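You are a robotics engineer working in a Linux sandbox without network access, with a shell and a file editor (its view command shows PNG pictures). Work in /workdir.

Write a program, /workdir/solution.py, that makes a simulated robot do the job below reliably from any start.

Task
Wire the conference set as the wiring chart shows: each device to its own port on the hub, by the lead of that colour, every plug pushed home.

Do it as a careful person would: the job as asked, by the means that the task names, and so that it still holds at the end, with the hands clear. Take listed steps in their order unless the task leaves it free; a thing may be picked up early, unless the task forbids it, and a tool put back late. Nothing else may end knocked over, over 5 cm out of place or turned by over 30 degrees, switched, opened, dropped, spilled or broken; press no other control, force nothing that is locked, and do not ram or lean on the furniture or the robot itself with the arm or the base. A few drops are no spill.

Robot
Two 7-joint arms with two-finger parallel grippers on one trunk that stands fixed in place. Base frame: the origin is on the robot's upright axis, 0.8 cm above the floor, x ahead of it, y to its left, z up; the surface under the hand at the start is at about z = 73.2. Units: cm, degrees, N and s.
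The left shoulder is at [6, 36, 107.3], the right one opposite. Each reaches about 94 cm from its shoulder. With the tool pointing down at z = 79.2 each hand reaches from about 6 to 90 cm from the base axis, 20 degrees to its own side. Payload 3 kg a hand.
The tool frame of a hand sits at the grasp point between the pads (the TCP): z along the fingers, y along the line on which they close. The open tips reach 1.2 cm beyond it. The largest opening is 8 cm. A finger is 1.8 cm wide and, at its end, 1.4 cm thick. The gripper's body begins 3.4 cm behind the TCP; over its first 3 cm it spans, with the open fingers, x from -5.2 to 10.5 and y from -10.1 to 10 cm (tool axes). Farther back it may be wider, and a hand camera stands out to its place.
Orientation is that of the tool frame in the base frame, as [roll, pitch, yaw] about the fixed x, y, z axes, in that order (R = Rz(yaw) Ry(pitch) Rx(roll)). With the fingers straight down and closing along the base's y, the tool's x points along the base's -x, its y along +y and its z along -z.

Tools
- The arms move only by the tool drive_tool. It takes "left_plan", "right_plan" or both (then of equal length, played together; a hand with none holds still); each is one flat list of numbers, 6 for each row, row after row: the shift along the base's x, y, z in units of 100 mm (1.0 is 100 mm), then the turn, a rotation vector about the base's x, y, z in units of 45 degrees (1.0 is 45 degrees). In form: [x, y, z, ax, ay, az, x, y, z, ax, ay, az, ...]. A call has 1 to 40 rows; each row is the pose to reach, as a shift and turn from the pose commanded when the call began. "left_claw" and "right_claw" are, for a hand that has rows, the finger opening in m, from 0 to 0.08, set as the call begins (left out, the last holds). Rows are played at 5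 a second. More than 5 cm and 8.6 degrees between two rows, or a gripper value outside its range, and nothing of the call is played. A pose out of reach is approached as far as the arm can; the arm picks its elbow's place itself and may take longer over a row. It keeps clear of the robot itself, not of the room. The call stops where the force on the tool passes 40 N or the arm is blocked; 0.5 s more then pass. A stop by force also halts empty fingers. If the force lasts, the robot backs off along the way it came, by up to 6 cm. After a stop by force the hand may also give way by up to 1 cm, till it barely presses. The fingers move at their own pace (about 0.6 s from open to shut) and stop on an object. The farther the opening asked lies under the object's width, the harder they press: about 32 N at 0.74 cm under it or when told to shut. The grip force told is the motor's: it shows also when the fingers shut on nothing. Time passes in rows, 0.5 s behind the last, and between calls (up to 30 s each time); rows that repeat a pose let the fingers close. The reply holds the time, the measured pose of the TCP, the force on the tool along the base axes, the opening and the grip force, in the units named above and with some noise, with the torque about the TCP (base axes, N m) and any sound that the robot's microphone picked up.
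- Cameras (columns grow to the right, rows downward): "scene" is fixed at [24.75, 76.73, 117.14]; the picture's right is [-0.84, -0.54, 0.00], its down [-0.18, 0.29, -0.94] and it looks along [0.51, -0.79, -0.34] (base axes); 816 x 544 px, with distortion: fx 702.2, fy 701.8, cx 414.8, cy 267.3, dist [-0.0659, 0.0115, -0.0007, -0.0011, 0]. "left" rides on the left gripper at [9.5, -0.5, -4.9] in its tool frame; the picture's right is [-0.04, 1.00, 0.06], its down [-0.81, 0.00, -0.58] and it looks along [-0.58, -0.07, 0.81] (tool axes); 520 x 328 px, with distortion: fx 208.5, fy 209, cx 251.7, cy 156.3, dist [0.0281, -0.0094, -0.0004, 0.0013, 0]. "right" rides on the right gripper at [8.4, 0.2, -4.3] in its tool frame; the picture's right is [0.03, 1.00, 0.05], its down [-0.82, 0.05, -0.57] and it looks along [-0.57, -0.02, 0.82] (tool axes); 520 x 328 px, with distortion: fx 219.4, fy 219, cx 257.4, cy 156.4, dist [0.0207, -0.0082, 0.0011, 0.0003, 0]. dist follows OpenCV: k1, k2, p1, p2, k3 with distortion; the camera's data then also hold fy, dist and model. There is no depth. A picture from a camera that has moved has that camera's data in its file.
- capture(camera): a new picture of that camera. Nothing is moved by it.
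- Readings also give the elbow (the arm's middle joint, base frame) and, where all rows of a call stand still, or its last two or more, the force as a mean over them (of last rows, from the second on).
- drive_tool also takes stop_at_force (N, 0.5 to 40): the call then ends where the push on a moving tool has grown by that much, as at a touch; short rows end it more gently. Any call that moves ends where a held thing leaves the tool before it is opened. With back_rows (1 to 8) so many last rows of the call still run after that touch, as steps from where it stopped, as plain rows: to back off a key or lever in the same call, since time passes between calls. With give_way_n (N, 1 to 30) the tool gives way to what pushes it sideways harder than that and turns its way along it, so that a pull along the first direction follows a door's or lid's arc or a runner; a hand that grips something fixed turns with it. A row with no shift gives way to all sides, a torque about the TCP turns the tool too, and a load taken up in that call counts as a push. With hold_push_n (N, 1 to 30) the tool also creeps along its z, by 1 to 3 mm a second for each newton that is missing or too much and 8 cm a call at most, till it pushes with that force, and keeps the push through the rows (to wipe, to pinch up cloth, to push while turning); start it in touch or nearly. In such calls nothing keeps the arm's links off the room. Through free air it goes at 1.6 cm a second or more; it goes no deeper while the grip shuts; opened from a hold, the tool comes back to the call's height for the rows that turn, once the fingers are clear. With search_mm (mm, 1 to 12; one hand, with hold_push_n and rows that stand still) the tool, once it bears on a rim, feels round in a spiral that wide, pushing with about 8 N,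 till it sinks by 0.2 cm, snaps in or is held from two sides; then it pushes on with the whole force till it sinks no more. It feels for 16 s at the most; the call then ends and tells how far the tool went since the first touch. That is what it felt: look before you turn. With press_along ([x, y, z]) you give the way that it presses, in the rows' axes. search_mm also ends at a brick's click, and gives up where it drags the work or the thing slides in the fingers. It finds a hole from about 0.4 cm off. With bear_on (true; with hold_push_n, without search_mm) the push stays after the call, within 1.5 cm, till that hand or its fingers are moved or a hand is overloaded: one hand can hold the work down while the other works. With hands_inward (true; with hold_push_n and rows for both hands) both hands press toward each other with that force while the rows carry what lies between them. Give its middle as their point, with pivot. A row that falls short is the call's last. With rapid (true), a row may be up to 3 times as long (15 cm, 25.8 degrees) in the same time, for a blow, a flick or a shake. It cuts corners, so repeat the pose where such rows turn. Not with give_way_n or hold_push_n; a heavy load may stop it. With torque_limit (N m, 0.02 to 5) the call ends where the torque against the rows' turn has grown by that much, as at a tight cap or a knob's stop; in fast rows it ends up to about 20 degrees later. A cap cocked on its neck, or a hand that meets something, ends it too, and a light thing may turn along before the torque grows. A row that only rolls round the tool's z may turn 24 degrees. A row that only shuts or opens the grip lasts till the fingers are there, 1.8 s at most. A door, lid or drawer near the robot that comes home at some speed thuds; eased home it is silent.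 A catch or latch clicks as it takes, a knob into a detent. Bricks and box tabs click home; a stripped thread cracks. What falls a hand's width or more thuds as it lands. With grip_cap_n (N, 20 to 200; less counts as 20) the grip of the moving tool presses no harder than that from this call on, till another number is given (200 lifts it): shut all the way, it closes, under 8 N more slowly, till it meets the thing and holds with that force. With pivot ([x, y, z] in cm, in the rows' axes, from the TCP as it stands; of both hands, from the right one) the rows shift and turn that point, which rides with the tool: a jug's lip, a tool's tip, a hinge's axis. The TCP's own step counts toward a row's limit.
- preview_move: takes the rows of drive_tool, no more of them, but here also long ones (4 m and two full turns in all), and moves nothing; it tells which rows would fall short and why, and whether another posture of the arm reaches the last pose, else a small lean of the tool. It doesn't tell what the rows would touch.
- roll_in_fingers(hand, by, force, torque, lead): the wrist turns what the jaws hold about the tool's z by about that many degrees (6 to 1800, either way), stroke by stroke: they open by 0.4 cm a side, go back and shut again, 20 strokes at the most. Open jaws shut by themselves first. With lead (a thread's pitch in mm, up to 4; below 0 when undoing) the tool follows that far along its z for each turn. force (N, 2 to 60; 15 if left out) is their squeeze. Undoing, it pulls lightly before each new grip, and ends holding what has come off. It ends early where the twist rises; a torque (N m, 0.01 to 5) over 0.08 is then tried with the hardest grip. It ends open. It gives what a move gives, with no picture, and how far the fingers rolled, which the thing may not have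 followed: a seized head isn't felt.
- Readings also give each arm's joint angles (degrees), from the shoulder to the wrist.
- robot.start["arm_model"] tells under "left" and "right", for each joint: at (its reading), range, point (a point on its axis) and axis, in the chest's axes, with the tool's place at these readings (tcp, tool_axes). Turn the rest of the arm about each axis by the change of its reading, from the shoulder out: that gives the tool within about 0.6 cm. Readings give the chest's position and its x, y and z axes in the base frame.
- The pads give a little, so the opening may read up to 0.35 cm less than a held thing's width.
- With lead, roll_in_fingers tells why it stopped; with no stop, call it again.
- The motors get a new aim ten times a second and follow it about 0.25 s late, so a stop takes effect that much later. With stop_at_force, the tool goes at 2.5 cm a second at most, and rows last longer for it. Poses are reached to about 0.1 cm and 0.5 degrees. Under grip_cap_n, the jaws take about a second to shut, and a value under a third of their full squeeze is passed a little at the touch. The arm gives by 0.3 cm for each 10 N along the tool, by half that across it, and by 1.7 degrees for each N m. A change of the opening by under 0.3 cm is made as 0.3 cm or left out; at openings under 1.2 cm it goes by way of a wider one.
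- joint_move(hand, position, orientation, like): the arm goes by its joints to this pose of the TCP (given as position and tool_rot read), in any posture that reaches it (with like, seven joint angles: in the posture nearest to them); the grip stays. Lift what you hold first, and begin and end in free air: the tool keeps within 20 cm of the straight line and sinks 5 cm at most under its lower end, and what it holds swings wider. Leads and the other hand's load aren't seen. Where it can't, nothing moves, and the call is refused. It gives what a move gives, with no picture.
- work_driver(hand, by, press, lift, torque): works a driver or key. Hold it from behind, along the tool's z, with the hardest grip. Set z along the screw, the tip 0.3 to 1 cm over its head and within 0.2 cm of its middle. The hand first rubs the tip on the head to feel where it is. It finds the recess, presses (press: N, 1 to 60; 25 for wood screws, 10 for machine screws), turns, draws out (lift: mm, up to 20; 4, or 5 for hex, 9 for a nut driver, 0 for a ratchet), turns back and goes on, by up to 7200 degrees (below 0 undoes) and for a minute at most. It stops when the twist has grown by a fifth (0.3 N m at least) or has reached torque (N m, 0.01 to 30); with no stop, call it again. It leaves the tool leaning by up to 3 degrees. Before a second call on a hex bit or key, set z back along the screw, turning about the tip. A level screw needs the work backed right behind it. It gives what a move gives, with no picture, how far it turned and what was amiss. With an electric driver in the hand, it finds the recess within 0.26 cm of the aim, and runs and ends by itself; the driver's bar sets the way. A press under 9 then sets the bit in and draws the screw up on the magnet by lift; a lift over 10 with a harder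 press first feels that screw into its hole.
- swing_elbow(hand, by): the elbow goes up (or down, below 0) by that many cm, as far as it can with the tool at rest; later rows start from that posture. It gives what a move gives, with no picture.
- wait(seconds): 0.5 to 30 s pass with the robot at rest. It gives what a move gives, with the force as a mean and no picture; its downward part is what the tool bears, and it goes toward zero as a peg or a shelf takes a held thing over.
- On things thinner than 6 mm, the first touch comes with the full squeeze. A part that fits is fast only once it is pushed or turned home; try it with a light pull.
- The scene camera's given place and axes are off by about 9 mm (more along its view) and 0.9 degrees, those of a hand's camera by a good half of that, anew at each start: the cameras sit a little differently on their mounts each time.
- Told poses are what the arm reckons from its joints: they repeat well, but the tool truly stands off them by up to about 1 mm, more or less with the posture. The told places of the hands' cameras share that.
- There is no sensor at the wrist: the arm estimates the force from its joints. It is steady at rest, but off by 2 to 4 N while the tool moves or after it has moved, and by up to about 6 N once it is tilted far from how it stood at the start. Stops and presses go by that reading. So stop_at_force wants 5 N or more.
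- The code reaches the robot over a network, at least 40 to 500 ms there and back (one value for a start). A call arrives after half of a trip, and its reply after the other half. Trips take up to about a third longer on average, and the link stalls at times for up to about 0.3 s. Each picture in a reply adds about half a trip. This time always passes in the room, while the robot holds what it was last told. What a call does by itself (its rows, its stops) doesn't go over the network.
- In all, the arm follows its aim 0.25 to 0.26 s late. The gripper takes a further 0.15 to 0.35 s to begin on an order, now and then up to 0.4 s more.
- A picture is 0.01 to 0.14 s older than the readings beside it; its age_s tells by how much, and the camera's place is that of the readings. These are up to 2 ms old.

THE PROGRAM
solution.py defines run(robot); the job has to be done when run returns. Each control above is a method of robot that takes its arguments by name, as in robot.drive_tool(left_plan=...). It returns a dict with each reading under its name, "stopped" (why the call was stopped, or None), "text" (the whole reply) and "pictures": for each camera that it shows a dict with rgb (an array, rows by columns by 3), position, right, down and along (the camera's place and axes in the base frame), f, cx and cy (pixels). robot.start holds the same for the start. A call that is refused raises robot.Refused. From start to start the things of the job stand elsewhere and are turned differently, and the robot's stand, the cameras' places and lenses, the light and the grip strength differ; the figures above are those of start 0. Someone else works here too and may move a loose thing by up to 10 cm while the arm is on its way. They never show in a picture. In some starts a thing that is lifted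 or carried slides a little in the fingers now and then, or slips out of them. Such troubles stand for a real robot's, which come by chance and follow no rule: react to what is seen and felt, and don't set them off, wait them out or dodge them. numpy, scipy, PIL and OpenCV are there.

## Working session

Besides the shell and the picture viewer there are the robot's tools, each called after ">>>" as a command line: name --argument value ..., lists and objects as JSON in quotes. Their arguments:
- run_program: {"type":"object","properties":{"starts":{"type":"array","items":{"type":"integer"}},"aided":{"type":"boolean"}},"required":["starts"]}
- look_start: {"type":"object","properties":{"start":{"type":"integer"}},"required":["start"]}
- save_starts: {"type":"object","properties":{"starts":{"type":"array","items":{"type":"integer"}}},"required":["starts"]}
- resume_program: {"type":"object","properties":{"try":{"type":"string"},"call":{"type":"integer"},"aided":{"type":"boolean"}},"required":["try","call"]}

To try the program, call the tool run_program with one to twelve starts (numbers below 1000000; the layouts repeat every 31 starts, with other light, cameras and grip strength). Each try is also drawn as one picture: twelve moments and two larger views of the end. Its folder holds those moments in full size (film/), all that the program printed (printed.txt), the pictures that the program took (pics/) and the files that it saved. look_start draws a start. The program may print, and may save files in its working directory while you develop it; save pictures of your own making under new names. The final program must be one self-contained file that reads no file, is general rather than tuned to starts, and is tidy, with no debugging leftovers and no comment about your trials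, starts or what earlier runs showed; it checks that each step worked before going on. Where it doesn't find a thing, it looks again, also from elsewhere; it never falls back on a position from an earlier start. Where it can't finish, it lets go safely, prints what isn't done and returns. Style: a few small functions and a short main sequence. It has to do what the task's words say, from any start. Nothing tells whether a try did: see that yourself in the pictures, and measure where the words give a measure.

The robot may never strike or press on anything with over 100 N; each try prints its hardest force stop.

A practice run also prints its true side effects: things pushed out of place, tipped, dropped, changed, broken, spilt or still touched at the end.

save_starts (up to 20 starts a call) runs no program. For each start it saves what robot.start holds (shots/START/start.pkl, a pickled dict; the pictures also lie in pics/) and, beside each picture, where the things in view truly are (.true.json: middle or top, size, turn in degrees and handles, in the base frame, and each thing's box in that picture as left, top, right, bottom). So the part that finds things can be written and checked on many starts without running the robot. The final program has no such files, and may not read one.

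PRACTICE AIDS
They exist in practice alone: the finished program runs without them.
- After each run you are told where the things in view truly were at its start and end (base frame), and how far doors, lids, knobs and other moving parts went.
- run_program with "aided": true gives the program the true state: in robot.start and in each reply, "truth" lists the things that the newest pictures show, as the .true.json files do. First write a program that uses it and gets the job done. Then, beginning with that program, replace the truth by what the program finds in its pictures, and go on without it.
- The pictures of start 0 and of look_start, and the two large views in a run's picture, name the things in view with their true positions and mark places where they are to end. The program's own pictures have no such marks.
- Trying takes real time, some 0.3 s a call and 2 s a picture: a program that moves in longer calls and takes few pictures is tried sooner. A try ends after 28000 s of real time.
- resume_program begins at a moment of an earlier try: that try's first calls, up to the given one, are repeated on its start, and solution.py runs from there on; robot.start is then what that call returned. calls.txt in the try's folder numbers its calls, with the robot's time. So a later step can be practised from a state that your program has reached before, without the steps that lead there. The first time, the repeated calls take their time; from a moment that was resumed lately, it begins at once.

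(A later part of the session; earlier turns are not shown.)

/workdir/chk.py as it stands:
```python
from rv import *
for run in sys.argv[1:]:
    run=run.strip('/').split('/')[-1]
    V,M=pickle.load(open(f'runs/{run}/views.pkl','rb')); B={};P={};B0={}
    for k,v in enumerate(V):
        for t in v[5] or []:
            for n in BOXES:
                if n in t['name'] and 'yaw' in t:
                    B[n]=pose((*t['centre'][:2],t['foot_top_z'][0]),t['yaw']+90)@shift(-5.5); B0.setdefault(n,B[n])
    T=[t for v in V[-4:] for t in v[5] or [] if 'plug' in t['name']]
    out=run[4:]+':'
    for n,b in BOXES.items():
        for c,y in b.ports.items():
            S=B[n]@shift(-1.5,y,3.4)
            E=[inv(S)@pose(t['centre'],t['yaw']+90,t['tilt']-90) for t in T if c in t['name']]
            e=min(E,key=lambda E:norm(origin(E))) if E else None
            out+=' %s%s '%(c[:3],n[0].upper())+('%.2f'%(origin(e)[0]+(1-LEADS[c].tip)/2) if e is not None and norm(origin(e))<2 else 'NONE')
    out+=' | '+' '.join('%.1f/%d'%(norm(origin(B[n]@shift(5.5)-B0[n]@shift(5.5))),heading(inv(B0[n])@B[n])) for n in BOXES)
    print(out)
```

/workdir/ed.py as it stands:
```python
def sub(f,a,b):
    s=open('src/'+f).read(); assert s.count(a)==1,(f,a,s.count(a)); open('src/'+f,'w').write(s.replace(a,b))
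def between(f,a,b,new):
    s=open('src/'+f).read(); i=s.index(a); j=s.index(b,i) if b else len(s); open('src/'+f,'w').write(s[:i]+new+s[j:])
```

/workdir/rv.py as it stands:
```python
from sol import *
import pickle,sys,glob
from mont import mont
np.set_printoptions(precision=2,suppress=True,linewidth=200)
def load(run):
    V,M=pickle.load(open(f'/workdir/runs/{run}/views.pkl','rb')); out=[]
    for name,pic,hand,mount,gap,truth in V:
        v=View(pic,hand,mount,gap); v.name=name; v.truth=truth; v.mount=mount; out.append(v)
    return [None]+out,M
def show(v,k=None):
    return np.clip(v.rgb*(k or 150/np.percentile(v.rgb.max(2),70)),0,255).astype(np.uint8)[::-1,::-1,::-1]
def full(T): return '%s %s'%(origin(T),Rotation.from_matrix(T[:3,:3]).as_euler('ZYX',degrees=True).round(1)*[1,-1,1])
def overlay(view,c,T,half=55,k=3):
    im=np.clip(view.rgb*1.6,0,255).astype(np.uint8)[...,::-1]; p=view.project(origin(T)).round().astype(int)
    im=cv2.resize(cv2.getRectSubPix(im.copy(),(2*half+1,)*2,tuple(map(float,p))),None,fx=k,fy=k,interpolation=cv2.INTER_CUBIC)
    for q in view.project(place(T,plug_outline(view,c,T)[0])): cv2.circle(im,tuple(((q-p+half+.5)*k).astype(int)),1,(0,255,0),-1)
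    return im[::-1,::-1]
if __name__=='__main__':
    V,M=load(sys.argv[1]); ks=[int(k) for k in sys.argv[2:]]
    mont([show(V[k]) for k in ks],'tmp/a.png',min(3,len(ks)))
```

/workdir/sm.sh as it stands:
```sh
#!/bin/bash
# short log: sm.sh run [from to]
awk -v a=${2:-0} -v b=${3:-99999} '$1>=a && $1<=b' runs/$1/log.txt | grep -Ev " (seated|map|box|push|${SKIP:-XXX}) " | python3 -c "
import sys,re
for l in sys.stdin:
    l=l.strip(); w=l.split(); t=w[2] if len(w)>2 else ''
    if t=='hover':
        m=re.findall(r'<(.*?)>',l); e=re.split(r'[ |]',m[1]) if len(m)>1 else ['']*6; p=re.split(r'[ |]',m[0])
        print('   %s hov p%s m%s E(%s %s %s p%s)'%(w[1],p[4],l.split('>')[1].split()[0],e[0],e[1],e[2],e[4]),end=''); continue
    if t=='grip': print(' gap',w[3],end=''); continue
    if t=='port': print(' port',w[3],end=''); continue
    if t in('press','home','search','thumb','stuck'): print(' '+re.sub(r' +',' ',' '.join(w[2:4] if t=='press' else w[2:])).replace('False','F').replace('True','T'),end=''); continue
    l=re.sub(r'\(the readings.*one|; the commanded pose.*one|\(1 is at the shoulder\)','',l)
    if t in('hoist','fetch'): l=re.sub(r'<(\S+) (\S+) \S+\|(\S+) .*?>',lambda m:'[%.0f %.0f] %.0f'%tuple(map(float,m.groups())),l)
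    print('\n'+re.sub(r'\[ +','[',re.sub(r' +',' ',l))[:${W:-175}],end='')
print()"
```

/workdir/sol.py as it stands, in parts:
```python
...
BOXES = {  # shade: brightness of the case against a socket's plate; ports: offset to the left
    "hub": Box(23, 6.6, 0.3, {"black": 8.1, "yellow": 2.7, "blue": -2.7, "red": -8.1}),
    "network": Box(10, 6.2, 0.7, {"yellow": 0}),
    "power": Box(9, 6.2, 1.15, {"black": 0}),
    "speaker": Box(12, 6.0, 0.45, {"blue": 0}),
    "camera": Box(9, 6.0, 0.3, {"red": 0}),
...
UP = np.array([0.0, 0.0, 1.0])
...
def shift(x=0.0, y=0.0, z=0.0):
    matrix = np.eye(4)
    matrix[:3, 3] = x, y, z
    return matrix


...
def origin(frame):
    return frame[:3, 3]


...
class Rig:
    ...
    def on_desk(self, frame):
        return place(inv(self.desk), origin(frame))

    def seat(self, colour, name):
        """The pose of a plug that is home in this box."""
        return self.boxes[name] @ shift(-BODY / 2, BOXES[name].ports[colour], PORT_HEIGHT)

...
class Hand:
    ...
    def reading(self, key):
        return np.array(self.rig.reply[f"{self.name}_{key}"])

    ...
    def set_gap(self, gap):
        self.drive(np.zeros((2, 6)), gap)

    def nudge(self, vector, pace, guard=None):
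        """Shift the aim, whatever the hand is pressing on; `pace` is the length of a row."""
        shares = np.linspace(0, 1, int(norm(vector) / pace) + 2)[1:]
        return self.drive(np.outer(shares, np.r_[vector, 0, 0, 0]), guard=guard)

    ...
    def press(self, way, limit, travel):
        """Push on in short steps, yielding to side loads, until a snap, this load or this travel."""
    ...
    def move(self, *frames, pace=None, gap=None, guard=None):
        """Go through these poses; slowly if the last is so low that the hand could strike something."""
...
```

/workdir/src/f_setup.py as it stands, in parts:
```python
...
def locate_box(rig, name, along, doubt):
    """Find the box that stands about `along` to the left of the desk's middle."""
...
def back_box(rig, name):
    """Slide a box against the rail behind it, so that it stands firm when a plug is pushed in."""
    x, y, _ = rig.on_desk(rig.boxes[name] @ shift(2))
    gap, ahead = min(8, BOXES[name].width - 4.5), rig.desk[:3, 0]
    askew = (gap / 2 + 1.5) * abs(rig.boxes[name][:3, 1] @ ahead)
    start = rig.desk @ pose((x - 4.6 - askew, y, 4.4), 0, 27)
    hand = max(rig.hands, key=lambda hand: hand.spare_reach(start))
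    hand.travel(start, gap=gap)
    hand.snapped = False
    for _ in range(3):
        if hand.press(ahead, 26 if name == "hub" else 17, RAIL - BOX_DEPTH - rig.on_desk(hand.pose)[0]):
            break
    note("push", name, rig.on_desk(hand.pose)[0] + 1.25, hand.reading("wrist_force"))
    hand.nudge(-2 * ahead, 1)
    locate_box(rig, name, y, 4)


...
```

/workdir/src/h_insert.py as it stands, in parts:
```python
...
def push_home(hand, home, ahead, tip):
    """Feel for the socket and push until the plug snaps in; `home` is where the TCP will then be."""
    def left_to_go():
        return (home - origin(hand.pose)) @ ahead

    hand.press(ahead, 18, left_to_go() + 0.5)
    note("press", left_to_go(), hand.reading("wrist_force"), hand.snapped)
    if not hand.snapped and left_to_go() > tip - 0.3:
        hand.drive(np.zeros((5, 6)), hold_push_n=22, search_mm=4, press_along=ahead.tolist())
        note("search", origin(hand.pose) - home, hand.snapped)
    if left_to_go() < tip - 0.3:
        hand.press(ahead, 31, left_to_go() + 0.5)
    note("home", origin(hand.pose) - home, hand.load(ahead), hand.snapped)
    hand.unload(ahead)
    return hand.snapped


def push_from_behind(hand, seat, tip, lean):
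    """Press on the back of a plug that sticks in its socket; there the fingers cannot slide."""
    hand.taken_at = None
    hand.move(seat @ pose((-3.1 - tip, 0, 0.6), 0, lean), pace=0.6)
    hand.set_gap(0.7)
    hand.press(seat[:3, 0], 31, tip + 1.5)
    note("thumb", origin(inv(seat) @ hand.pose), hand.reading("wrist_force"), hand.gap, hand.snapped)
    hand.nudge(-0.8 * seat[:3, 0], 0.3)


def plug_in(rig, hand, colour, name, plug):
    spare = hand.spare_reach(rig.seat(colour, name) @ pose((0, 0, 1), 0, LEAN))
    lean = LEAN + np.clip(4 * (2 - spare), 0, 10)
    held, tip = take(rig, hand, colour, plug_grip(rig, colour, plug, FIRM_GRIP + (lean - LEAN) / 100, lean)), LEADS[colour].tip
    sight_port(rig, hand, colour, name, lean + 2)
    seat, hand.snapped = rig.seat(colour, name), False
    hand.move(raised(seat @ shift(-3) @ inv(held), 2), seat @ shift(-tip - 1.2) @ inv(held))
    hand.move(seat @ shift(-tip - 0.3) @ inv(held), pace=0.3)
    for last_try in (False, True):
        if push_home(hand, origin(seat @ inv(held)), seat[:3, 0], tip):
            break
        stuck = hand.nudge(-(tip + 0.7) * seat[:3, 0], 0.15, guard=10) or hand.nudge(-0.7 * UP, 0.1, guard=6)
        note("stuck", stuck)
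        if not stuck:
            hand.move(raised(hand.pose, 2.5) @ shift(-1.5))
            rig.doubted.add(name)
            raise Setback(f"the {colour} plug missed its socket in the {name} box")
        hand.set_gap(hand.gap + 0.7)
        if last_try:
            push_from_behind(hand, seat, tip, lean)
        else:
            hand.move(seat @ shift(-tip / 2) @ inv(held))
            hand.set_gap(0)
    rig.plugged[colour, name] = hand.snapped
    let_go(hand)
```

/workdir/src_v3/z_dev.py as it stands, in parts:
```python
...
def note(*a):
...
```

View /workdir/tmp/a.png

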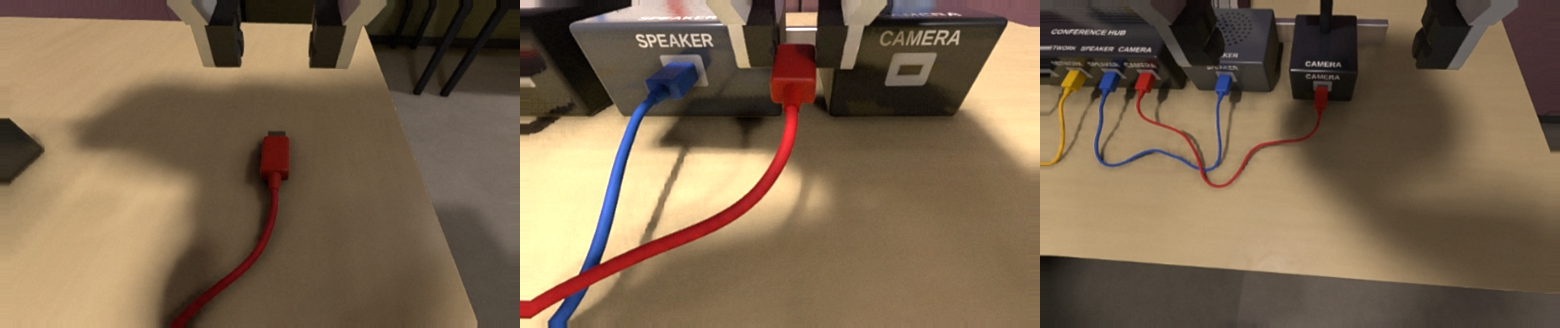

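```bash
cd /workdir && cat > c12.py <<'E'
import re,glob,numpy as np,sys
np.set_printoptions(precision=2,suppress=True,linewidth=200)
R={};P={}
for f in sorted(sum([glob.glob(f'runs/{p}*/log.txt') for p in sys.argv[1:]],[])):
    push=None
    for l in open(f):
        w=l.split()
        if len(w)<4: continue
        if w[2]=='push': push=float(w[4])
        m=[list(map(float,re.split(r'[ |]',x))) for x in re.findall(r'<(.*?)>',l)]
        if w[2]=='box' and push and len(m)==2: R.setdefault(w[3],[]).append((m[0][3],m[0][3]-m[1][3],*m[1][:4],push-(m[0][0]-m[1][0]))); push=None
        if w[2]=='port' and len(m)==2 and float(l.split('>')[1].split()[0])>0.9: P.setdefault(w[3],[]).append(m[1][:4])
for n,r in R.items():
    r=np.array(r); print(n,len(r),'err',r[:,2:].mean(0),r[:,2:].std(0),'port',np.mean(P[n],0),np.std(P[n],0))
    print('   ',' '.join('%.1f/%.1f'%tuple(x[:2]) for x in r[np.argsort(r[:,0])]))
E
python3 c12.py 017 018 023 026
```

```text
power 22 err [ 0.12  0.01 -0.07 -1.96 -0.07] [0.13 0.08 0.08 1.23 0.05] port [ 0.13  0.07 -0.06 -2.16] [0.13 0.06 0.08 1.21]
    -5.0/0.0 -4.7/0.0 -3.1/-0.5 -3.1/0.0 -3.0/-0.5 -2.8/-0.5 -2.4/-0.5 -2.3/0.5 -2.3/-0.5 -2.1/-0.5 -2.0/0.0 -1.9/0.0 -1.8/0.5 -1.7/0.5 -1.5/-0.5 -1.3/0.5 -1.3/0.0 -1.0/0.0 -0.7/0.0 -0.5/0.0 -0.4/0.0 0.3/0.0
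network 22 err [-0.    0.   -0.01  0.5  -0.06] [0.1  0.08 0.06 0.86 0.04] port [ 0.    0.01 -0.    0.55] [0.09 0.08 0.06 0.83]
    -1.1/0.0 -0.7/0.0 -0.4/0.0 -0.2/0.0 -0.2/-0.5 -0.1/0.5 0.0/-0.5 0.1/0.5 0.1/-0.5 0.1/0.0 0.2/0.0 0.2/0.0 0.3/-0.5 0.6/0.5 0.8/-0.5 1.1/0.0 1.2/0.5 1.4/0.0 1.6/0.0 1.6/-0.5 1.8/0.0 2.0/0.5
hub 25 err [ 0.02 -0.03 -0.01  0.22 -0.07] [0.07 0.09 0.05 0.32 0.08] port [ 0.02 -0.01  0.01  0.28] [0.07 0.08 0.05 0.45]
    -2.2/-3.0 -0.4/-0.5 -0.2/0.0 -0.2/-0.5 -0.1/-0.5 -0.1/0.0 -0.1/-0.5 -0.1/0.0 -0.1/0.0 0.0/0.5 0.0/-0.5 0.1/0.0 0.2/0.0 0.2/0.5 0.2/-0.5 0.3/0.0 0.3/0.0 0.3/0.0 0.3/-0.5 0.5/0.0 0.5/0.0 0.6/0.5 0.6/0.5 0.7/0.5 4.1/4.0
speaker 22 err [ 0.09 -0.02 -0.02 -0.49 -0.07] [0.2  0.07 0.09 0.8  0.11] port [ 0.07 -0.03  0.02 -0.39] [0.18 0.07 0.08 0.76]
    -2.0/0.5 -1.5/0.0 -1.2/0.0 -1.0/-0.5 -1.0/0.0 -0.9/0.5 -0.9/0.0 -0.8/0.0 -0.7/0.0 -0.6/0.0 -0.6/-0.5 -0.5/0.0 -0.5/-0.5 -0.4/0.0 -0.4/0.5 -0.3/0.5 -0.2/-0.5 -0.1/-0.5 -0.0/0.0 0.2/-0.5 0.4/-0.5 0.7/0.0
camera 22 err [ 0.05 -0.01 -0.02 -0.37 -0.25] [0.21 0.08 0.08 0.96 0.44] port [ 0.07 -0.02 -0.01 -0.35] [0.21 0.09 0.08 0.94]
    -28.0/-28.0 -8.0/-8.0 -5.6/-5.0 -5.3/-5.5 -2.9/0.0 -1.9/0.5 -1.9/-0.5 -0.5/0.5 -0.5/0.5 -0.4/0.0 -0.3/0.0 -0.1/-0.5 -0.1/-0.5 -0.0/0.0 0.1/0.0 0.1/-0.5 0.4/0.5 0.6/0.0 1.0/1.0 1.6/2.5 1.6/2.5 9.4/8.0
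```

```bash
cd /workdir && python3 - <<'E'
from ed import *
sub('f_setup.py','''    hand.nudge(-2 * ahead, 1)
    locate_box(rig, name, y, 4)
''','''    felt = rig.on_desk(hand.pose)[0] + 1.32
    hand.nudge(-2 * ahead, 1)
    locate_box(rig, name, y, 4)
    seen = inv(rig.desk) @ rig.boxes[name]
    if abs(seen[1, 0]) * BOXES[name].width < 0.63 and abs(origin(seen)[0] - felt) < 0.6:
        rig.boxes[name] = rig.desk @ shift(felt, *origin(seen)[1:])  # square to the rail; touch beats sight
''')
s=open('src/h_insert.py').read().replace('left_to_go() + 0.5)','left_to_go() + 1.5)'); open('src/h_insert.py','w').write(s)
between('h_insert.py','def push_from_behind','def plug_in','''def push_from_behind(hand, ahead):
    """Press on the back of a plug that sticks in its socket; there the fingers cannot slide."""
    hand.taken_at = None
    hand.nudge(-3.2 * ahead - 0.25 * UP, 0.6)
    hand.set_gap(0.7)
    hand.press(ahead, 31, 4)
    note("thumb", hand.reading("wrist_force"), hand.gap, hand.snapped)
    hand.nudge(-0.8 * ahead, 0.3)


''')
sub('h_insert.py','''        hand.set_gap(hand.gap + 0.7)
        if last_try:
            push_from_behind(hand, seat, tip, lean)
        else:
            hand.move(seat @ shift(-tip / 2) @ inv(held))
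            hand.set_gap(0)
''','''        hand.set_gap(hand.gap + 0.7)
        hand.nudge(-0.3 * seat[:3, 0], 0.3)
        if last_try:
            push_from_behind(hand, seat[:3, 0])
        else:
            hand.set_gap(0)
''')
E
./build.sh
```

```text
(no output)
```

>>> run_program --starts '[63,110,104,90,91,68,71,76,77,78]' --aided true

```text
start 63: the program ran to its end; ended at 1656 s after 762 calls; force stops 0; side effects: none; picture: runs/029_start63/film.png
truly, at the start (base frame, cm): yellow lead middle [77.9, -14.0, 75.0]; yellow plug middle [72.6, 3.0, 75.3], turned 13.0 degrees; yellow plug middle [80.6, -31.4, 75.3], turned -167.0 degrees; black lead middle [60.9, 32.2, 75.0]; black plug middle [58.1, 49.6, 75.3], turned 2.0 degrees; black plug middle [59.6, 14.7, 75.3], turned -178.0 degrees; red lead middle [70.3, 28.7, 74.9]; red plug middle [67.1, 46.0, 75.2], turned 4.0 degrees; red plug middle [69.4, 11.1, 75.2], turned -176.0 degrees; blue lead middle [64.8, -17.8, 74.9]; blue plug middle [61.7, -0.5, 75.2], turned 3.0 degrees; blue plug middle [63.6, -35.3, 75.2], turned -177.0 degrees; network box middle [82.1, 27.6, 77.8], turned -88.0 degrees; power unit middle [80.2, 41.3, 77.8], turned -82.0 degrees; speakerphone middle [85.4, -11.1, 77.7], turned -78.0 degrees; camera stand middle [88.9, -24.4, 81.9], turned -83.0 degrees
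truly, at the end (base frame, cm): yellow lead middle [68.1, 17.8, 76.2]; yellow plug middle [77.9, 10.6, 78.1], turned -85.0 degrees; yellow plug middle [75.9, 26.8, 78.1], turned -84.0 degrees; black lead middle [67.9, 27.4, 76.4]; black plug middle [74.1, 40.6, 78.1], turned -83.0 degrees; black plug middle [77.0, 16.0, 78.0], turned -84.0 degrees; red lead middle [72.7, -13.7, 76.6]; red plug middle [78.8, -0.2, 78.1], turned -82.0 degrees; red plug middle [81.9, -25.2, 78.1], turned -84.0 degrees; blue lead middle [70.0, -4.3, 76.2]; blue plug middle [78.3, 5.2, 78.0], turned -84.0 degrees; blue plug middle [80.3, -11.6, 78.0], turned -83.0 degrees; power unit middle [81.1, 41.4, 77.8], turned -83.0 degrees; network box middle [82.8, 27.6, 77.8], turned -83.0 degrees; camera stand middle [89.0, -24.4, 81.9], turned -83.0 degrees

start 110: the program ran to its end; ended at 2082 s after 1016 calls; force stops 0; side effects: none; picture: runs/029_start110/film.png
truly, at the start (base frame, cm): yellow lead middle [63.9, 5.8, 73.5]; yellow plug middle [55.4, 21.4, 73.9], turned 22.0 degrees; yellow plug middle [68.5, -11.4, 73.9], turned -158.0 degrees; black lead middle [61.1, 51.0, 73.6]; black plug middle [66.8, 67.9, 73.8], turned -7.0 degrees; black plug middle [62.4, 33.2, 73.8], turned 173.0 degrees; red lead middle [59.5, 39.1, 73.5]; red plug middle [50.9, 54.4, 73.8], turned 23.0 degrees; red plug middle [64.4, 22.2, 73.8], turned -157.0 degrees; blue lead middle [64.4, -4.5, 73.6]; blue plug middle [61.2, 12.7, 73.9], turned 5.0 degrees; blue plug middle [62.9, -22.1, 73.8], turned -177.0 degrees; speakerphone middle [80.2, 1.5, 76.2], turned -88.0 degrees; camera stand middle [80.9, -13.0, 80.4], turned -85.0 degrees; network box middle [76.4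, 40.9, 76.3], turned -86.0 degrees
truly, at the end (base frame, cm): yellow lead middle [62.4, 31.3, 74.9]; yellow plug middle [71.3, 40.4, 76.6], turned -85.0 degrees; yellow plug middle [72.6, 23.8, 76.6], turned -85.0 degrees; black lead middle [63.6, 43.5, 75.0]; black plug middle [69.5, 58.8, 76.6], turned -85.0 degrees; black plug middle [72.0, 29.3, 76.6], turned -88.0 degrees; red lead middle [67.1, -0.9, 75.4]; red plug middle [75.5, -13.4, 76.7], turned 94.0 degrees; red plug middle [73.3, 13.0, 76.7], turned 96.0 degrees; blue lead middle [64.4, 9.2, 74.7]; blue plug middle [72.9, 18.5, 76.6], turned -85.0 degrees; blue plug middle [74.0, 1.0, 76.6], turned -87.0 degrees; power unit middle [76.6, 59.4, 76.3], turned -85.0 degrees; network box middle [78.1, 41.0, 76.3], turned -85.0 degrees
setback: the left hand fell short
setback: the right hand fell short
setback: the right hand met something or lost what it held
setback: the right hand met something or lost what it held
setback: the right hand met something or lost what it held
setback: the right hand met something or lost what it held
setback: the left hand met something or lost what it held
setback: the left hand met something or lost what it held
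setback: the left hand met something or lost what it held
setback: the left hand met something or lost what it held
setback: the left hand met something or lost what it held
setback: the left hand met something or lost what it held
setback: the red plug lay on its edge

start 104: the program ran to its end; ended at 1641 s after 864 calls; force stops 0; side effects: none; picture: runs/029_start104/film.png
truly, at the start (base frame, cm): yellow lead middle [64.0, -26.9, 73.8]; yellow plug middle [65.8, -9.5, 74.2], turned -11.0 degrees; yellow plug middle [57.5, -43.0, 74.2], turned 163.0 degrees; black lead middle [74.0, 27.0, 73.8]; black plug middle [80.0, 43.1, 74.1], turned -24.0 degrees; black plug middle [65.6, 11.8, 74.1], turned 164.0 degrees; red lead middle [73.8, 15.5, 73.8]; red plug middle [76.2, 32.6, 74.1], turned -13.0 degrees; red plug middle [67.4, -0.6, 74.1], turned 165.0 degrees; blue lead middle [69.7, -17.4, 73.8]; blue plug middle [73.3, 0.0, 74.1], turned -24.0 degrees; blue plug middle [62.2, -33.2, 74.1], turned 160.0 degrees; network box middle [83.3, 12.9, 76.6], turned -102.0 degrees; power unit middle [88.6, 27.4, 76.6], turned -105.0 degrees; conference hub middle [81.2, -7.1, 76.8], turned -100.0 degrees; speakerphone middle [77.1, -26.3, 76.5], turned -103.0 degrees
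truly, at the end (base frame, cm): yellow lead middle [67.9, 7.2, 74.9]; yellow plug middle [79.1, 13.7, 76.9], turned -102.0 degrees; yellow plug middle [75.6, -3.2, 76.9], turned -102.0 degrees; black lead middle [72.4, 16.8, 75.3]; black plug middle [82.0, 28.6, 76.9], turned -101.0 degrees; black plug middle [76.6, 2.2, 76.9], turned -103.0 degrees; red lead middle [63.0, -24.3, 75.2]; red plug middle [73.4, -13.7, 76.9], turned -101.0 degrees; red plug middle [67.4, -38.3, 76.8], turned -102.0 degrees; blue lead middle [64.3, -15.3, 74.9]; blue plug middle [71.1, -25.1, 76.9], turned -103.0 degrees; blue plug middle [74.5, -8.5, 76.9], turned -100.0 degrees; camera stand middle [74.4, -39.8, 80.7], turned -102.0 degrees; speakerphone middle [78.0, -26.5, 76.5], turned -101.0 degrees; power unit middle [88.9, 27.2, 76.6], turned -101.0 degrees; desk calendar middle [100.5, -57.7, 80.0], turned -74.0 degrees
setback: the right hand fell short

start 90: the program ran to its end; ended at 1426 s after 777 calls; force stops 0; side effects: none; picture: runs/029_start90/film.png
truly, at the start (base frame, cm): yellow lead middle [64.6, -17.9, 74.4]; yellow plug middle [68.4, -0.5, 74.8], turned -19.0 degrees; yellow plug middle [56.9, -33.9, 74.8], turned 161.0 degrees; black lead middle [72.6, 30.0, 74.4]; black plug middle [70.0, 47.7, 74.8], turned 1.0 degrees; black plug middle [70.3, 12.6, 74.8], turned 174.0 degrees; red lead middle [69.8, 24.6, 74.6]; red plug middle [74.5, 41.3, 74.8], turned -23.0 degrees; red plug middle [61.0, 9.8, 74.7], turned 155.0 degrees; blue lead middle [72.0, -13.2, 74.4]; blue plug middle [74.5, 4.2, 74.7], turned -15.0 degrees; blue plug middle [65.4, -29.5, 74.7], turned 165.0 degrees; speakerphone middle [82.3, -19.5,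 77.2], turned -85.0 degrees; camera stand middle [81.3, -35.3, 81.4], turned -86.0 degrees; network box middle [85.0, 19.8, 77.3], turned -94.0 degrees; power unit middle [84.2, 34.3, 77.3], turned -89.0 degrees
truly, at the end (base frame, cm): yellow lead middle [69.8, 12.8, 75.5]; yellow plug middle [78.3, 3.9, 77.5], turned -94.0 degrees; yellow plug middle [79.1, 20.1, 77.5], turned -92.0 degrees; black lead middle [71.7, 22.4, 75.5]; black plug middle [78.4, 9.4, 77.5], turned -95.0 degrees; black plug middle [79.6, 34.7, 77.5], turned -93.0 degrees; red lead middle [70.1, -20.6, 76.2]; red plug middle [77.6, -6.9, 77.5], turned -91.0 degrees; red plug middle [76.2, -34.9, 77.5], turned -93.0 degrees; blue lead middle [68.9, -10.1, 75.5]; blue plug middle [77.0, -19.1, 77.5], turned -93.0 degrees; blue plug middle [77.9, -1.5, 77.5], turned -92.0 degrees; camera stand middle [83.3, -35.2, 81.4], turned -93.0 degrees; power unit middle [86.7, 34.3, 77.3], turned -93.0 degrees; speakerphone middle [84.1, -19.5, 77.2], turned -93.0 degrees

start 91: the program ran to its end; ended at 1741 s after 872 calls; force stops 0; side effects: none; picture: runs/029_start91/film.png
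truly, at the start (base frame, cm): yellow lead middle [60.1, -20.5, 75.0]; yellow plug middle [68.0, -4.2, 75.3], turned -14.0 degrees; yellow plug middle [59.7, -38.5, 75.3], turned 166.0 degrees; black lead middle [67.6, 23.0, 74.9]; black plug middle [60.6, 39.1, 75.3], turned 17.0 degrees; black plug middle [70.6, 5.6, 75.3], turned -163.0 degrees; red lead middle [75.9, 30.9, 75.2]; red plug middle [84.1, 45.7, 75.2], turned -17.0 degrees; red plug middle [73.7, 12.4, 75.2], turned 163.0 degrees; blue lead middle [73.3, -29.1, 74.9]; blue plug middle [67.9, -12.5, 75.2], turned 12.0 degrees; blue plug middle [74.9, -46.7, 75.2], turned -166.0 degrees; speakerphone middle [84.1, -17.4, 77.7], turned -90.0 degrees; camera stand middle [83.7, -32.5, 81.9], turned -100.0 degrees; power unit middle [81.9, 35.7, 77.8], turned -89.0 degrees; network box middle [83.6, 22.7, 77.8], turned -92.0 degrees
truly, at the end (base frame, cm): yellow lead middle [70.0, 15.5, 76.2]; yellow plug middle [77.8, 5.0, 78.1], turned -90.0 degrees; yellow plug middle [77.9, 22.7, 78.1], turned -91.0 degrees; black lead middle [70.4, 23.3, 76.5]; black plug middle [77.6, 10.5, 78.0], turned 88.0 degrees; black plug middle [77.7, 35.7, 78.0], turned 90.0 degrees; red lead middle [69.2, -17.1, 76.3]; red plug middle [77.5, -5.7, 78.0], turned -90.0 degrees; red plug middle [76.9, -31.8, 78.0], turned -98.0 degrees; blue lead middle [68.3, -8.8, 76.3]; blue plug middle [77.4, -17.3, 78.0], turned 90.0 degrees; blue plug middle [77.6, -0.3, 78.0], turned 89.0 degrees; camera stand middle [83.9, -32.7, 81.9], turned -97.0 degrees; power unit middle [84.9, 35.7, 77.8], turned -90.0 degrees; network box middle [84.8, 22.6, 77.8], turned -90.0 degrees

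start 68: the program ran to its end; ended at 1371 s after 727 calls; force stops 0; side effects: none; picture: runs/029_start68/film.png
truly, at the start (base frame, cm): yellow lead middle [71.3, -22.7, 74.4]; yellow plug middle [67.0, -5.4, 74.8], turned 7.0 degrees; yellow plug middle [71.5, -40.4, 74.8], turned -173.0 degrees; black lead middle [60.1, 20.4, 74.4]; black plug middle [59.0, 38.0, 74.7], turned -3.0 degrees; black plug middle [57.0, 3.1, 74.7], turned 177.0 degrees; red lead middle [71.9, 24.9, 74.4]; red plug middle [72.7, 42.6, 74.7], turned -4.0 degrees; red plug middle [70.2, 7.8, 74.7], turned 176.0 degrees; blue lead middle [64.3, -20.1, 74.4]; blue plug middle [57.6, -3.9, 74.7], turned 16.0 degrees; blue plug middle [66.9, -37.5, 74.7], turned -164.0 degrees; power unit middle [80.0, 30.7, 77.2], turned -77.0 degrees; network box middle [80.8, 17.2, 77.2], turned -95.0 degrees
truly, at the end (base frame, cm): yellow lead middle [66.1, 8.2, 75.8]; yellow plug middle [75.4, 16.8, 77.5], turned -87.0 degrees; yellow plug middle [76.0, 0.3, 77.5], turned -87.0 degrees; black lead middle [67.5, 17.9, 75.8]; black plug middle [74.6, 30.6, 77.5], turned -87.0 degrees; black plug middle [75.6, 5.8, 77.5], turned -88.0 degrees; red lead middle [69.7, -24.1, 76.2]; red plug middle [77.3, -37.8, 77.5], turned -91.0 degrees; red plug middle [76.2, -10.5, 77.5], turned -86.0 degrees; blue lead middle [67.7, -14.2, 75.5]; blue plug middle [76.6, -21.6, 77.5], turned -89.0 degrees; blue plug middle [76.0, -5.2, 77.5], turned -84.0 degrees; camera stand middle [84.4, -37.6, 81.3], turned -88.0 degrees; power unit middle [81.7, 30.9, 77.2], turned -88.0 degrees; network box middle [82.3, 17.2, 77.2], turned -88.0 degrees

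start 71: the program ran to its end; ended at 1919 s after 1050 calls; force stops 1, the hardest at 40 N; side effects: cs red lead a on the floor; cs red lead b on the floor; picture: runs/029_start71/film.png
truly, at the start (base frame, cm): yellow lead middle [58.4, -1.7, 74.6]; yellow plug middle [54.0, 15.6, 75.0], turned 8.0 degrees; yellow plug middle [58.7, -19.4, 75.0], turned -172.0 degrees; black lead middle [62.8, 36.4, 74.6]; black plug middle [59.0, 53.6, 75.0], turned 6.0 degrees; black plug middle [62.4, 18.8, 75.0], turned -174.0 degrees; red lead middle [67.2, 40.8, 74.6]; red plug middle [62.6, 57.8, 74.9], turned 9.0 degrees; red plug middle [67.8, 23.3, 74.9], turned -171.0 degrees; blue lead middle [71.2, -2.2, 74.6]; blue plug middle [71.8, 15.3, 74.9], turned -9.0 degrees; blue plug middle [66.5, -19.2, 74.9], turned 171.0 degrees; camera stand middle [82.2, -21.7, 81.6], turned -95.0 degrees; speakerphone middle [80.6, -5.7, 77.4], turned -83.0 degrees; conference hub middle [80.7, 17.3, 77.7], turned -89.0 degrees; network box middle [78.2, 38.3, 77.5], turned -88.0 degrees
truly, at the end (base frame, cm): yellow lead middle [64.9, 28.1, 75.8]; yellow plug middle [74.1, 19.5, 77.7], turned -88.0 degrees; yellow plug middle [73.2, 38.0, 77.8], turned -87.0 degrees; black lead middle [66.1, 38.1, 76.1]; black plug middle [72.2, 52.0, 77.7], turned -87.0 degrees; black plug middle [73.6, 24.9, 77.7], turned -88.0 degrees; red lead middle [41.8, 12.4, 0.7]; red plug middle [48.9, 22.2, 0.9], turned 176.0 degrees; blue lead middle [66.5, 3.7, 75.7]; blue plug middle [75.4, -5.9, 77.7], turned -87.0 degrees; blue plug middle [74.2, 14.0, 77.8], turned -86.0 degrees; power unit middle [79.2, 52.4, 77.5], turned -87.0 degrees; network box middle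 [80.0, 38.4, 77.5], turned -87.0 degrees; camera stand middle [83.3, -21.9, 81.6], turned -87.0 degrees
setback: the left hand met something or lost what it held
setback: no red plug is in sight
setback: no red plug is in sight
setback: no red plug is in sight
setback: no red plug is in sight
setback: no red plug is in sight
setback: no red plug is in sight
setback: no loose red plug is in sight
setback: no loose red plug is in sight
setback: no loose red plug is in sight
setback: no loose red plug is in sight
setback: no loose red plug is in sight
setback: no loose red plug is in sight
setback: no red plug is in sight
setback: no red plug is in sight
setback: no red plug is in sight
given up: no red plug is in sight
not done: the red lead is not plugged into the hub box
not done: the red lead is not plugged into the camera box

start 76: the program ran to its end; ended at 1554 s after 783 calls; force stops 1, the hardest at 40 N; side effects: none; picture: runs/029_start76/film.png
truly, at the start (base frame, cm): yellow lead middle [67.9, -32.6, 73.7]; yellow plug middle [69.9, -14.9, 74.1], turned -13.0 degrees; yellow plug middle [61.8, -49.2, 74.1], turned 167.0 degrees; black lead middle [65.8, 15.5, 73.7]; black plug middle [66.8, 33.1, 74.1], turned -10.0 degrees; black plug middle [60.8, -1.3, 74.1], turned 170.0 degrees; red lead middle [75.2, 17.1, 73.7]; red plug middle [78.5, 34.4, 74.0], turned -18.0 degrees; red plug middle [68.0, 1.1, 74.0], turned 162.0 degrees; blue lead middle [58.5, -28.6, 73.7]; blue plug middle [61.1, -11.2, 74.0], turned -15.0 degrees; blue plug middle [51.9, -44.8, 74.0], turned 165.0 degrees; network box middle [85.2, 8.3, 76.6], turned -108.0 degrees; power unit middle [88.4, 23.5, 76.6], turned -97.0 degrees; conference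 hub middle [80.3, -11.3, 76.8], turned -109.0 degrees
truly, at the end (base frame, cm): yellow lead middle [68.4, 2.6, 74.9]; yellow plug middle [79.9, 9.4, 76.9], turned -102.0 degrees; yellow plug middle [76.2, -7.6, 76.9], turned -102.0 degrees; black lead middle [73.4, 12.7, 75.3]; black plug middle [82.9, 24.7, 76.8], turned -102.0 degrees; black plug middle [77.2, -2.2, 76.8], turned -103.0 degrees; red lead middle [64.2, -30.5, 75.8]; red plug middle [73.9, -18.2, 76.9], turned -101.0 degrees; red plug middle [67.9, -45.7, 76.9], turned -102.0 degrees; blue lead middle [64.1, -19.4, 75.0]; blue plug middle [75.0, -12.9, 76.8], turned -102.0 degrees; blue plug middle [71.3, -29.7, 76.8], turned -102.0 degrees; camera stand middle [74.9, -47.2, 80.7], turned -102.0 degrees; speakerphone middle [78.3, -31.2, 76.5], turned -102.0 degrees; desk calendar middle [96.5, -69.7, 80.0], turned -110.0 degrees
setback: the right hand fell short

start 77: the program ran to its end; ended at 1335 s after 661 calls; force stops 1, the hardest at 40 N; side effects: none; picture: runs/029_start77/film.png
truly, at the start (base frame, cm): yellow lead middle [72.7, -28.6, 73.9]; yellow plug middle [73.0, -10.7, 74.3], turned -9.0 degrees; yellow plug middle [68.6, -45.8, 74.3], turned 173.0 degrees; black lead middle [66.6, 27.2, 73.9]; black plug middle [63.9, 44.6, 74.2], turned 2.0 degrees; black plug middle [65.1, 9.7, 74.2], turned -178.0 degrees; red lead middle [58.5, 9.1, 73.9]; red plug middle [55.0, 26.3, 74.2], turned 4.0 degrees; red plug middle [57.7, -8.5, 74.2], turned -176.0 degrees; blue lead middle [65.0, -22.9, 73.9]; blue plug middle [65.1, -5.3, 74.2], turned -7.0 degrees; blue plug middle [60.8, -40.0, 74.2], turned 173.0 degrees; power unit middle [79.1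, 33.1, 76.7], turned -75.0 degrees; network box middle [81.9, 19.2, 76.7], turned -79.0 degrees; speakerphone middle [82.0, -20.5, 76.6], turned -89.0 degrees; camera stand middle [83.3, -36.3, 80.8], turned -109.0 degrees
truly, at the end (base frame, cm): yellow lead middle [67.2, 10.0, 75.2]; yellow plug middle [76.4, 1.8, 77.0], turned -89.0 degrees; yellow plug middle [75.7, 19.0, 77.0], turned -88.0 degrees; black lead middle [68.1, 19.7, 75.3]; black plug middle [74.9, 32.9, 77.0], turned -87.0 degrees; black plug middle [76.0, 7.2, 77.0], turned -89.0 degrees; red lead middle [69.1, -21.5, 75.5]; red plug middle [76.7, -9.1, 77.0], turned -86.0 degrees; red plug middle [76.9, -34.6, 77.0], turned -105.0 degrees; blue lead middle [67.6, -12.6, 75.1]; blue plug middle [76.5, -3.6, 77.0], turned -88.0 degrees; blue plug middle [77.2, -20.7, 77.0], turned -87.0 degrees; power unit middle [82.0, 33.3, 76.7], turned -88.0 degrees; camera stand middle [83.9, -36.5, 80.8], turned -105.0 degrees; network box middle [82.6, 19.3, 76.7], turned -88.0 degrees

start 78: the program ran to its end; ended at 1192 s after 689 calls; force stops 1, the hardest at 40 N; side effects: none; picture: runs/029_start78/film.png
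truly, at the start (base frame, cm): yellow lead middle [57.5, -16.8, 73.8]; yellow plug middle [57.1, 1.0, 74.2], turned -5.0 degrees; yellow plug middle [53.9, -34.1, 74.2], turned 175.0 degrees; black lead middle [69.0, 26.5, 73.8]; black plug middle [72.9, 43.5, 74.1], turned -16.0 degrees; black plug middle [63.3, 9.9, 74.1], turned 164.0 degrees; red lead middle [68.0, 12.0, 74.1]; red plug middle [72.9, 29.1, 74.1], turned -5.0 degrees; red plug middle [69.8, -5.7, 74.1], turned 175.0 degrees; blue lead middle [65.3, -19.4, 73.8]; blue plug middle [65.0, -1.8, 74.1], turned -6.0 degrees; blue plug middle [61.4, -36.5, 74.1], turned 174.0 degrees; network box middle [80.5, 16.2, 76.6], turned -86.0 degrees; power unit middle [81.6, 28.6, 76.6], turned -90.0 degrees; camera stand middle [78.9, -38.9, 80.7], turned -100.0 degrees; speakerphone middle [80.1, -24.3, 76.5], turned -94.0 degrees
truly, at the end (base frame, cm): yellow lead middle [65.2, 7.9, 75.1]; yellow plug middle [74.9, 16.3, 76.9], turned -91.0 degrees; yellow plug middle [74.5, -0.8, 76.9], turned -91.0 degrees; black lead middle [66.7, 16.9, 75.2]; black plug middle [74.9, 28.8, 76.9], turned -91.0 degrees; black plug middle [74.4, 4.7, 76.9], turned -92.0 degrees; red lead middle [66.7, -25.2, 75.5]; red plug middle [73.5, -38.8, 76.8], turned -92.0 degrees; red plug middle [74.1, -11.6, 77.0], turned -91.0 degrees; blue lead middle [64.9, -15.0, 75.0]; blue plug middle [74.2, -6.2, 76.9], turned -91.0 degrees; blue plug middle [73.7, -24.2, 76.9], turned -91.0 degrees; camera stand middle [80.6, -39.0, 80.7], turned -91.0 degrees; power unit middle [82.0, 28.6, 76.6], turned -91.0 degrees; speakerphone middle [80.9, -24.3, 76.5], turned -91.0 degrees
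```

```bash
cd /workdir; python3 chk.py runs/029_* 2>&1 | sed 's/ [a-z]*[HNPSC] / /g'; for s in 71 110; do SKIP="loose|unwind" ./sm.sh 029_start$s | sed 's/ E([^)]*)//g; s/ home \[[^]]*\]//g' | grep -v "in sight\|loose$"; done
```

```text
start104: 0.00 -0.10 0.03 -0.05 -0.09 -0.04 0.01 -0.11 | 0.7/0 2.7/1 0.4/4 0.9/2 1.2/-15
start110: -0.02 -0.05 -0.01 -0.09 0.02 -0.13 -0.17 -0.08 | 0.1/0 1.7/0 2.3/3 1.0/3 1.7/0
start63: -0.05 0.03 -0.03 -0.19 -0.10 -0.05 -0.01 -0.09 | 2.1/5 0.7/5 0.9/0 1.9/-4 0.1/0
start68: -0.12 -0.06 -0.05 -0.04 -0.06 -0.11 -0.15 -0.05 | 2.9/2 1.5/6 1.7/-11 0.1/0 1.8/10
start71: -0.18 -0.11 -0.10 NONE 0.04 -0.01 0.04 NONE | 0.5/2 1.8/1 2.0/-5 1.8/-3 1.1/7
start76: -0.16 -0.16 -0.04 -0.01 -0.11 -0.16 -0.11 -0.11 | 2.2/7 1.6/6 1.5/-5 0.1/0 1.0/9
start77: -0.22 -0.16 -0.05 -0.04 -0.06 -0.11 -0.06 -0.20 | 1.6/-2 0.7/-8 2.9/-13 2.3/0 0.6/4
start78: -0.04 0.00 -0.00 -0.01 -0.05 -0.10 -0.15 -0.05 | 0.9/-2 1.3/-5 0.4/-1 0.8/3 1.7/8
start90: -0.14 -0.10 -0.01 -0.03 -0.06 -0.11 -0.06 -0.06 | 1.0/0 1.0/0 2.5/-4 1.8/-7 2.0/-6
start91: 0.00 0.05 0.05 -0.05 -0.05 -0.20 -0.05 -0.01 | 0.1/0 1.2/2 3.0/-1 0.4/0 0.3/2

292 #32 EVENT [] stopped in row 2 (right hand): the force on the tool passed its limit at 40 N <22.81 -38.86 4.90|-0.6 26.8 -0.1>
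327 #38 fetch red [14 41] 93 to [14 41] 43 left 1.30 [-4. 1.] gap 0.29
370 #42 hoist red [14 41] 65 to [13 -18] -80 left 1.45   #43 hov p-3.5 m0.87 gap 1.61
417 #43 unwound [-81. 33. 98. 130. 14. 34. -76.] None   #53 hov p1.8 m0.94 gap 1.06 port hub press 0.01 9.22 T   #64 hov p2.2 m0.94 gap 1.06 port power press 0.44 17.34 T
633 #74 hoist yellow [6 -35] -86 to [9 38] 90 left 1.45   #75 hov p-3.0 m0.81 gap 1.43
657 #75 EVENT ['heard: thud'] stopped in row 6 (left hand): the held thing left the tool <5.83 -35.24 14.84|-85.9 18.6 0.1>
657 #75 SETBACK the left hand met something or lost what it held
698 #84 hoist yellow [5 -35] -88 to [9 38] 90 left 1.45   #85 hov p-4.1 m0.79 gap 1.43
742 #85 EVENT ['heard: thud, thud'] None <9.06 18.25 34.03|90.4 57.5 -0.2>
804 #93 EVENT ['(row 10: joint 1 at its end ; short by 0.4 cm and 0.0 degrees)'] None <21.75 49.71 22.15|-0.3 -10.0 -0.1>   #95 hov p-9.5 m0.90 gap 1.43 port hub press 0.78 23.06 T
888 #104 EVENT ['(row 10: joint 1 at its end ; short by 0.4 cm and 0.0 degrees)'] None <21.78 49.59 22.07|-0.1 -10.0 0.1>   #106 hov p-11.9 m0.97 gap 1.43 port network press 0.12 13.95 T
970 #115 EVENT ['(row 10: joint 1 at its end ; short by 0.5 cm and 0.0 degrees)'] None <21.78 49.58 22.05|0.1 -10.2 0.1>
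970 #116 hoist blue [14 -36] -101 to [9 -2] 90 right 1.45   #117 hov p-7.1 m0.93 gap 1.61
1018 #117 unwound [-51. 33. 80. 116. 20. 41. -85.] None
1060 #121 EVENT ['(row 7: joint 1 at its end ; short by 0.4 cm and 0.0 degrees)'] None <21.81 49.51 21.99|-0.1 -10.0 0.2>
1076 #126 hoist blue [1 -33] -86 to [9 -38] -90 left 1.45   #127 hov p-1.2 m0.92 gap 1.61
1171 #135 EVENT ['(row 10: joint 1 at its end ; short by 0.4 cm and 0.0 degrees)'] None <21.82 49.70 21.89|-0.0 -10.0 -0.0>
1171 #136 fetch blue [7 -3] 99 to [14 -6] 19 right 1.45 [-0. 0.]   #137 hov p-1.1 m0.87 gap 1.61
1223 #141 EVENT ['(row 7: joint 1 at its end ; short by 0.3 cm and 0.0 degrees)'] None <21.78 49.66 22.05|-0.1 -10.1 0.0>   #147 hov p-6.9 m0.94 gap 1.61 port hub press 0.08 11.05 T
1319 #156 EVENT ['(row 10: joint 1 at its end ; short by 0.4 cm and 0.0 degrees)'] None <21.75 49.57 22.14|-0.2 -10.3 0.1>   #158 hov p-6.1 m0.94 gap 1.61 port speaker press 0.10 10.23 T
1401 #167 EVENT ['(row 10: joint 1 at its end ; short by 0.4 cm and 0.0 degrees)'] None <21.76 49.70 22.05|0.3 -9.8 0.0>
1438 #176 EVENT ['(row 10: joint 1 at its end ; short by 0.4 cm and 0.0 degrees)'] None <21.76 49.66 21.97|-0.0 -10.3 -0.0>
1475 #185 EVENT ['(row 10: joint 1 at its end ; short by 0.5 cm and 0.0 degrees)'] None <21.73 49.60 22.04|-0.3 -10.0 -0.1>
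1514 #194 EVENT ['(row 10: joint 1 at its end ; short by 0.4 cm and 0.0 degrees)'] None <21.78 49.72 22.02|-0.0 -10.0 0.2>
1550 #203 EVENT ['(row 10: joint 1 at its end ; short by 0.4 cm and 0.0 degrees)'] None <21.82 49.63 22.05|-0.2 -10.1 0.0>
1587 #212 EVENT ['(row 10: joint 1 at its end ; short by 0.5 cm and 0.0 degrees)'] None <21.73 49.54 22.09|0.1 -10.1 -0.2>
1624 #221 EVENT ['(row 10: joint 1 at its end ; short by 0.4 cm and 0.0 degrees)'] None <21.85 49.65 22.05|-0.1 -10.0 -0.3>
1660 #230 EVENT ['(row 10: joint 1 at its end ; short by 0.5 cm and 0.0 degrees)'] None <21.75 49.57 22.01|-0.2 -10.3 -0.1>
1697 #239 EVENT ['(row 10: joint 1 at its end ; short by 0.4 cm and 0.0 degrees)'] None <21.82 49.64 22.03|-0.0 -10.3 0.1>
1734 #248 EVENT ['(row 10: joint 1 at its end ; short by 0.5 cm and 0.0 degrees)'] None <21.74 49.54 22.05|-0.1 -10.3 0.1>
1771 #257 EVENT ['(row 10: joint 1 at its end ; short by 0.5 cm and 0.0 degrees)'] None <21.78 49.69 21.99|0.1 -10.2 -0.1>
1807 #266 EVENT ['(row 10: joint 1 at its end ; short by 0.5 cm and 0.0 degrees)'] None <21.78 49.55 22.01|-0.2 -10.1 0.0>
1843 #275 EVENT ['(row 10: joint 1 at its end ; short by 0.5 cm and 0.0 degrees)'] None <21.71 49.70 22.04|-0.0 -10.2 -0.1>
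1879 #284 EVENT ['(row 10: joint 1 at its end ; short by 0.5 cm and 0.0 degrees)'] None <21.80 49.55 22.01|0.2 -10.1 -0.0>
1916 #293 EVENT ['(row 10: joint 1 at its end ; short by 0.5 cm and 0.0 degrees)'] None <21.73 49.51 21.98|-0.0 -10.3 -0.1>

322 #38 hoist red [4 35] 107 to [7 -46] -90 left 1.45   #39 hov p-5.1 m0.94 gap 1.62
359 #39 unwound [137. 14. -127. 117. 61. 71. -97.] None
364 #39 unwound [155. -25. -115. 112. 10. 32. -60.] None
368 #39 EVENT ['(row 17: joint 1 at its end ; short by 0.7 cm and 1.0 degrees)'] None <7.00 -35.24 27.03|-89.9 27.8 0.0>
370 #39 SETBACK the left hand fell short
384 #39 EVENT ['(row 11: joint 3, 7 at its end ; short by 1.2 cm and 3.0 degrees)'] None <4.77 26.68 8.94|85.2 15.3 0.5>
396 #39 unwound [-37. 21. 6. 102. -2. 57. -30.] None
412 #43 hoist red [4 -9] -65 to [5 -16] 100 right 1.45   #44 hov p-3.4 m0.91 gap 1.62
459 #44 unwound [-62. 37. 79. 114. 24. 60. -103.] None
498 #48 hoist black [10 10] -127 to [9 8] -90 left 1.45   #49 hov p-0.6 m0.93 gap 1.06   #54 hov p0.7 m0.93 gap 1.08 port hub press -0.06 8.83 T   #60 hov p-0.9 m0.93 gap 1.09 port power press -0.04 16.14 T
697 #65 hoist yellow [6 1] 111 to [7 8] 90 right 1.45   #66 hov p-6.0 m0.88 gap 1.43
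768 #70 hoist yellow [7 8] 87 to [9 38] 90 left 1.45   #71 hov p-5.7 m0.97 gap 1.43
800 #71 unwound [-86. -57. 84. 93. 2. 94. 89.] None   #76 hov p-8.7 m0.95 gap 1.43 port hub press 0.27 9.03 T   #82 hov p-5.2 m0.96 gap 1.43 port network press 0.09 12.57 T
976 #87 hoist red [1 -30] -8 to [5 4] -100 left 1.45   #88 hov p-15.1 m0.84 gap 1.62
1056 #92 hoist red [5 18] 88 to [5 4] -100 left 1.45   #93 hov p-5.3 m0.95 gap 1.62
1096 #93 unwound [108. -27. -134. 76. 22. 110. -117.] None
1100 #93 unwound [106. -12. -128. 115. 38. 88. -128.] None
1130 #93 unwound [-38. 20. 7. 103. -3. 56. -29.] None   #98 hov p-4.4 m0.94 gap 1.62 port hub press 0.07 8.67 T   #104 hov p-3.6 m0.93 gap 1.62 port speaker press -0.02 8.75 T
1278 #109 hoist red [5 4] -100 to [7 -38] -90 left 1.45   #110 hov p-2.6 m0.87 gap 1.65
1352 #114 hoist red [7 -39] -95 to [7 -4] 90 right 1.45   #115 hov p-1.5 m0.81 gap 1.62
1393 #115 unwound [163. 1. -164. 111. 57. 84. -109.] None
1397 #115 unwound [143. -13. -118. 119. 48. 48. -102.] None
1407 #115 EVENT ['(row 18: joint 1, 2 at its end ; short by 0.8 cm and 1.0 degrees)'] None <7.08 -6.30 12.95|89.3 19.4 0.0>
1408 #115 SETBACK the right hand fell short
1427 #115 unwound [-66. 13. 54. 120. -14. 52. -3.] None
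1444 #119 hoist red [20 -22] 6 to [7 -4] 90 right 1.45   #120 hov p3.5 m0.93
1459 #120 SETBACK the right hand met something or lost what it held
1475 #124 hoist red [20 -22] 6 to [7 -4] 90 right 1.45   #125 hov p3.2 m0.93
1491 #125 SETBACK the right hand met something or lost what it held
1506 #129 hoist red [20 -22] 7 to [7 -4] 90 right 1.45   #130 hov p3.2 m0.94
1522 #130 SETBACK the right hand met something or lost what it held
1537 #134 hoist red [20 -22] 6 to [7 -4] 90 right 1.45   #135 hov p2.5 m0.93
1553 #135 SETBACK the right hand met something or lost what it held   #140 hov p1.8 m0.93
1582 #140 SETBACK the left hand met something or lost what it held   #145 hov p2.2 m0.94
1616 #145 SETBACK the left hand met something or lost what it held   #150 hov p2.1 m0.92
1651 #150 SETBACK the left hand met something or lost what it held   #155 hov p1.6 m0.91
1685 #155 SETBACK the left hand met something or lost what it held   #160 hov p2.0 m0.91
1720 #160 SETBACK the left hand met something or lost what it held   #165 hov p2.7 m0.93
1755 #165 SETBACK the left hand met something or lost what it held
1772 #169 hoist red [1 -37] -22 to [7 -4] 90 right 1.45   #170 hov p-9.3 m0.50 gap 1.04
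1796 #170 SETBACK the red plug lay on its edge
1833 #179 hoist red [19 -22] 28 to [7 -4] 90 right 1.45   #180 hov p-2.3 m0.93 gap 1.62
1904 #184 fetch red [7 -4] 92 to [12 -3] 42 right 1.45 [-0. 0.]   #185 hov p-8.0 m0.87 gap 1.62   #190 hov p-9.5 m0.91 gap 1.62 port hub press -0.13 14.62 T   #196 hov p-3.7 m0.79 gap 1.62 port camera press 0.03 19.12 T
```

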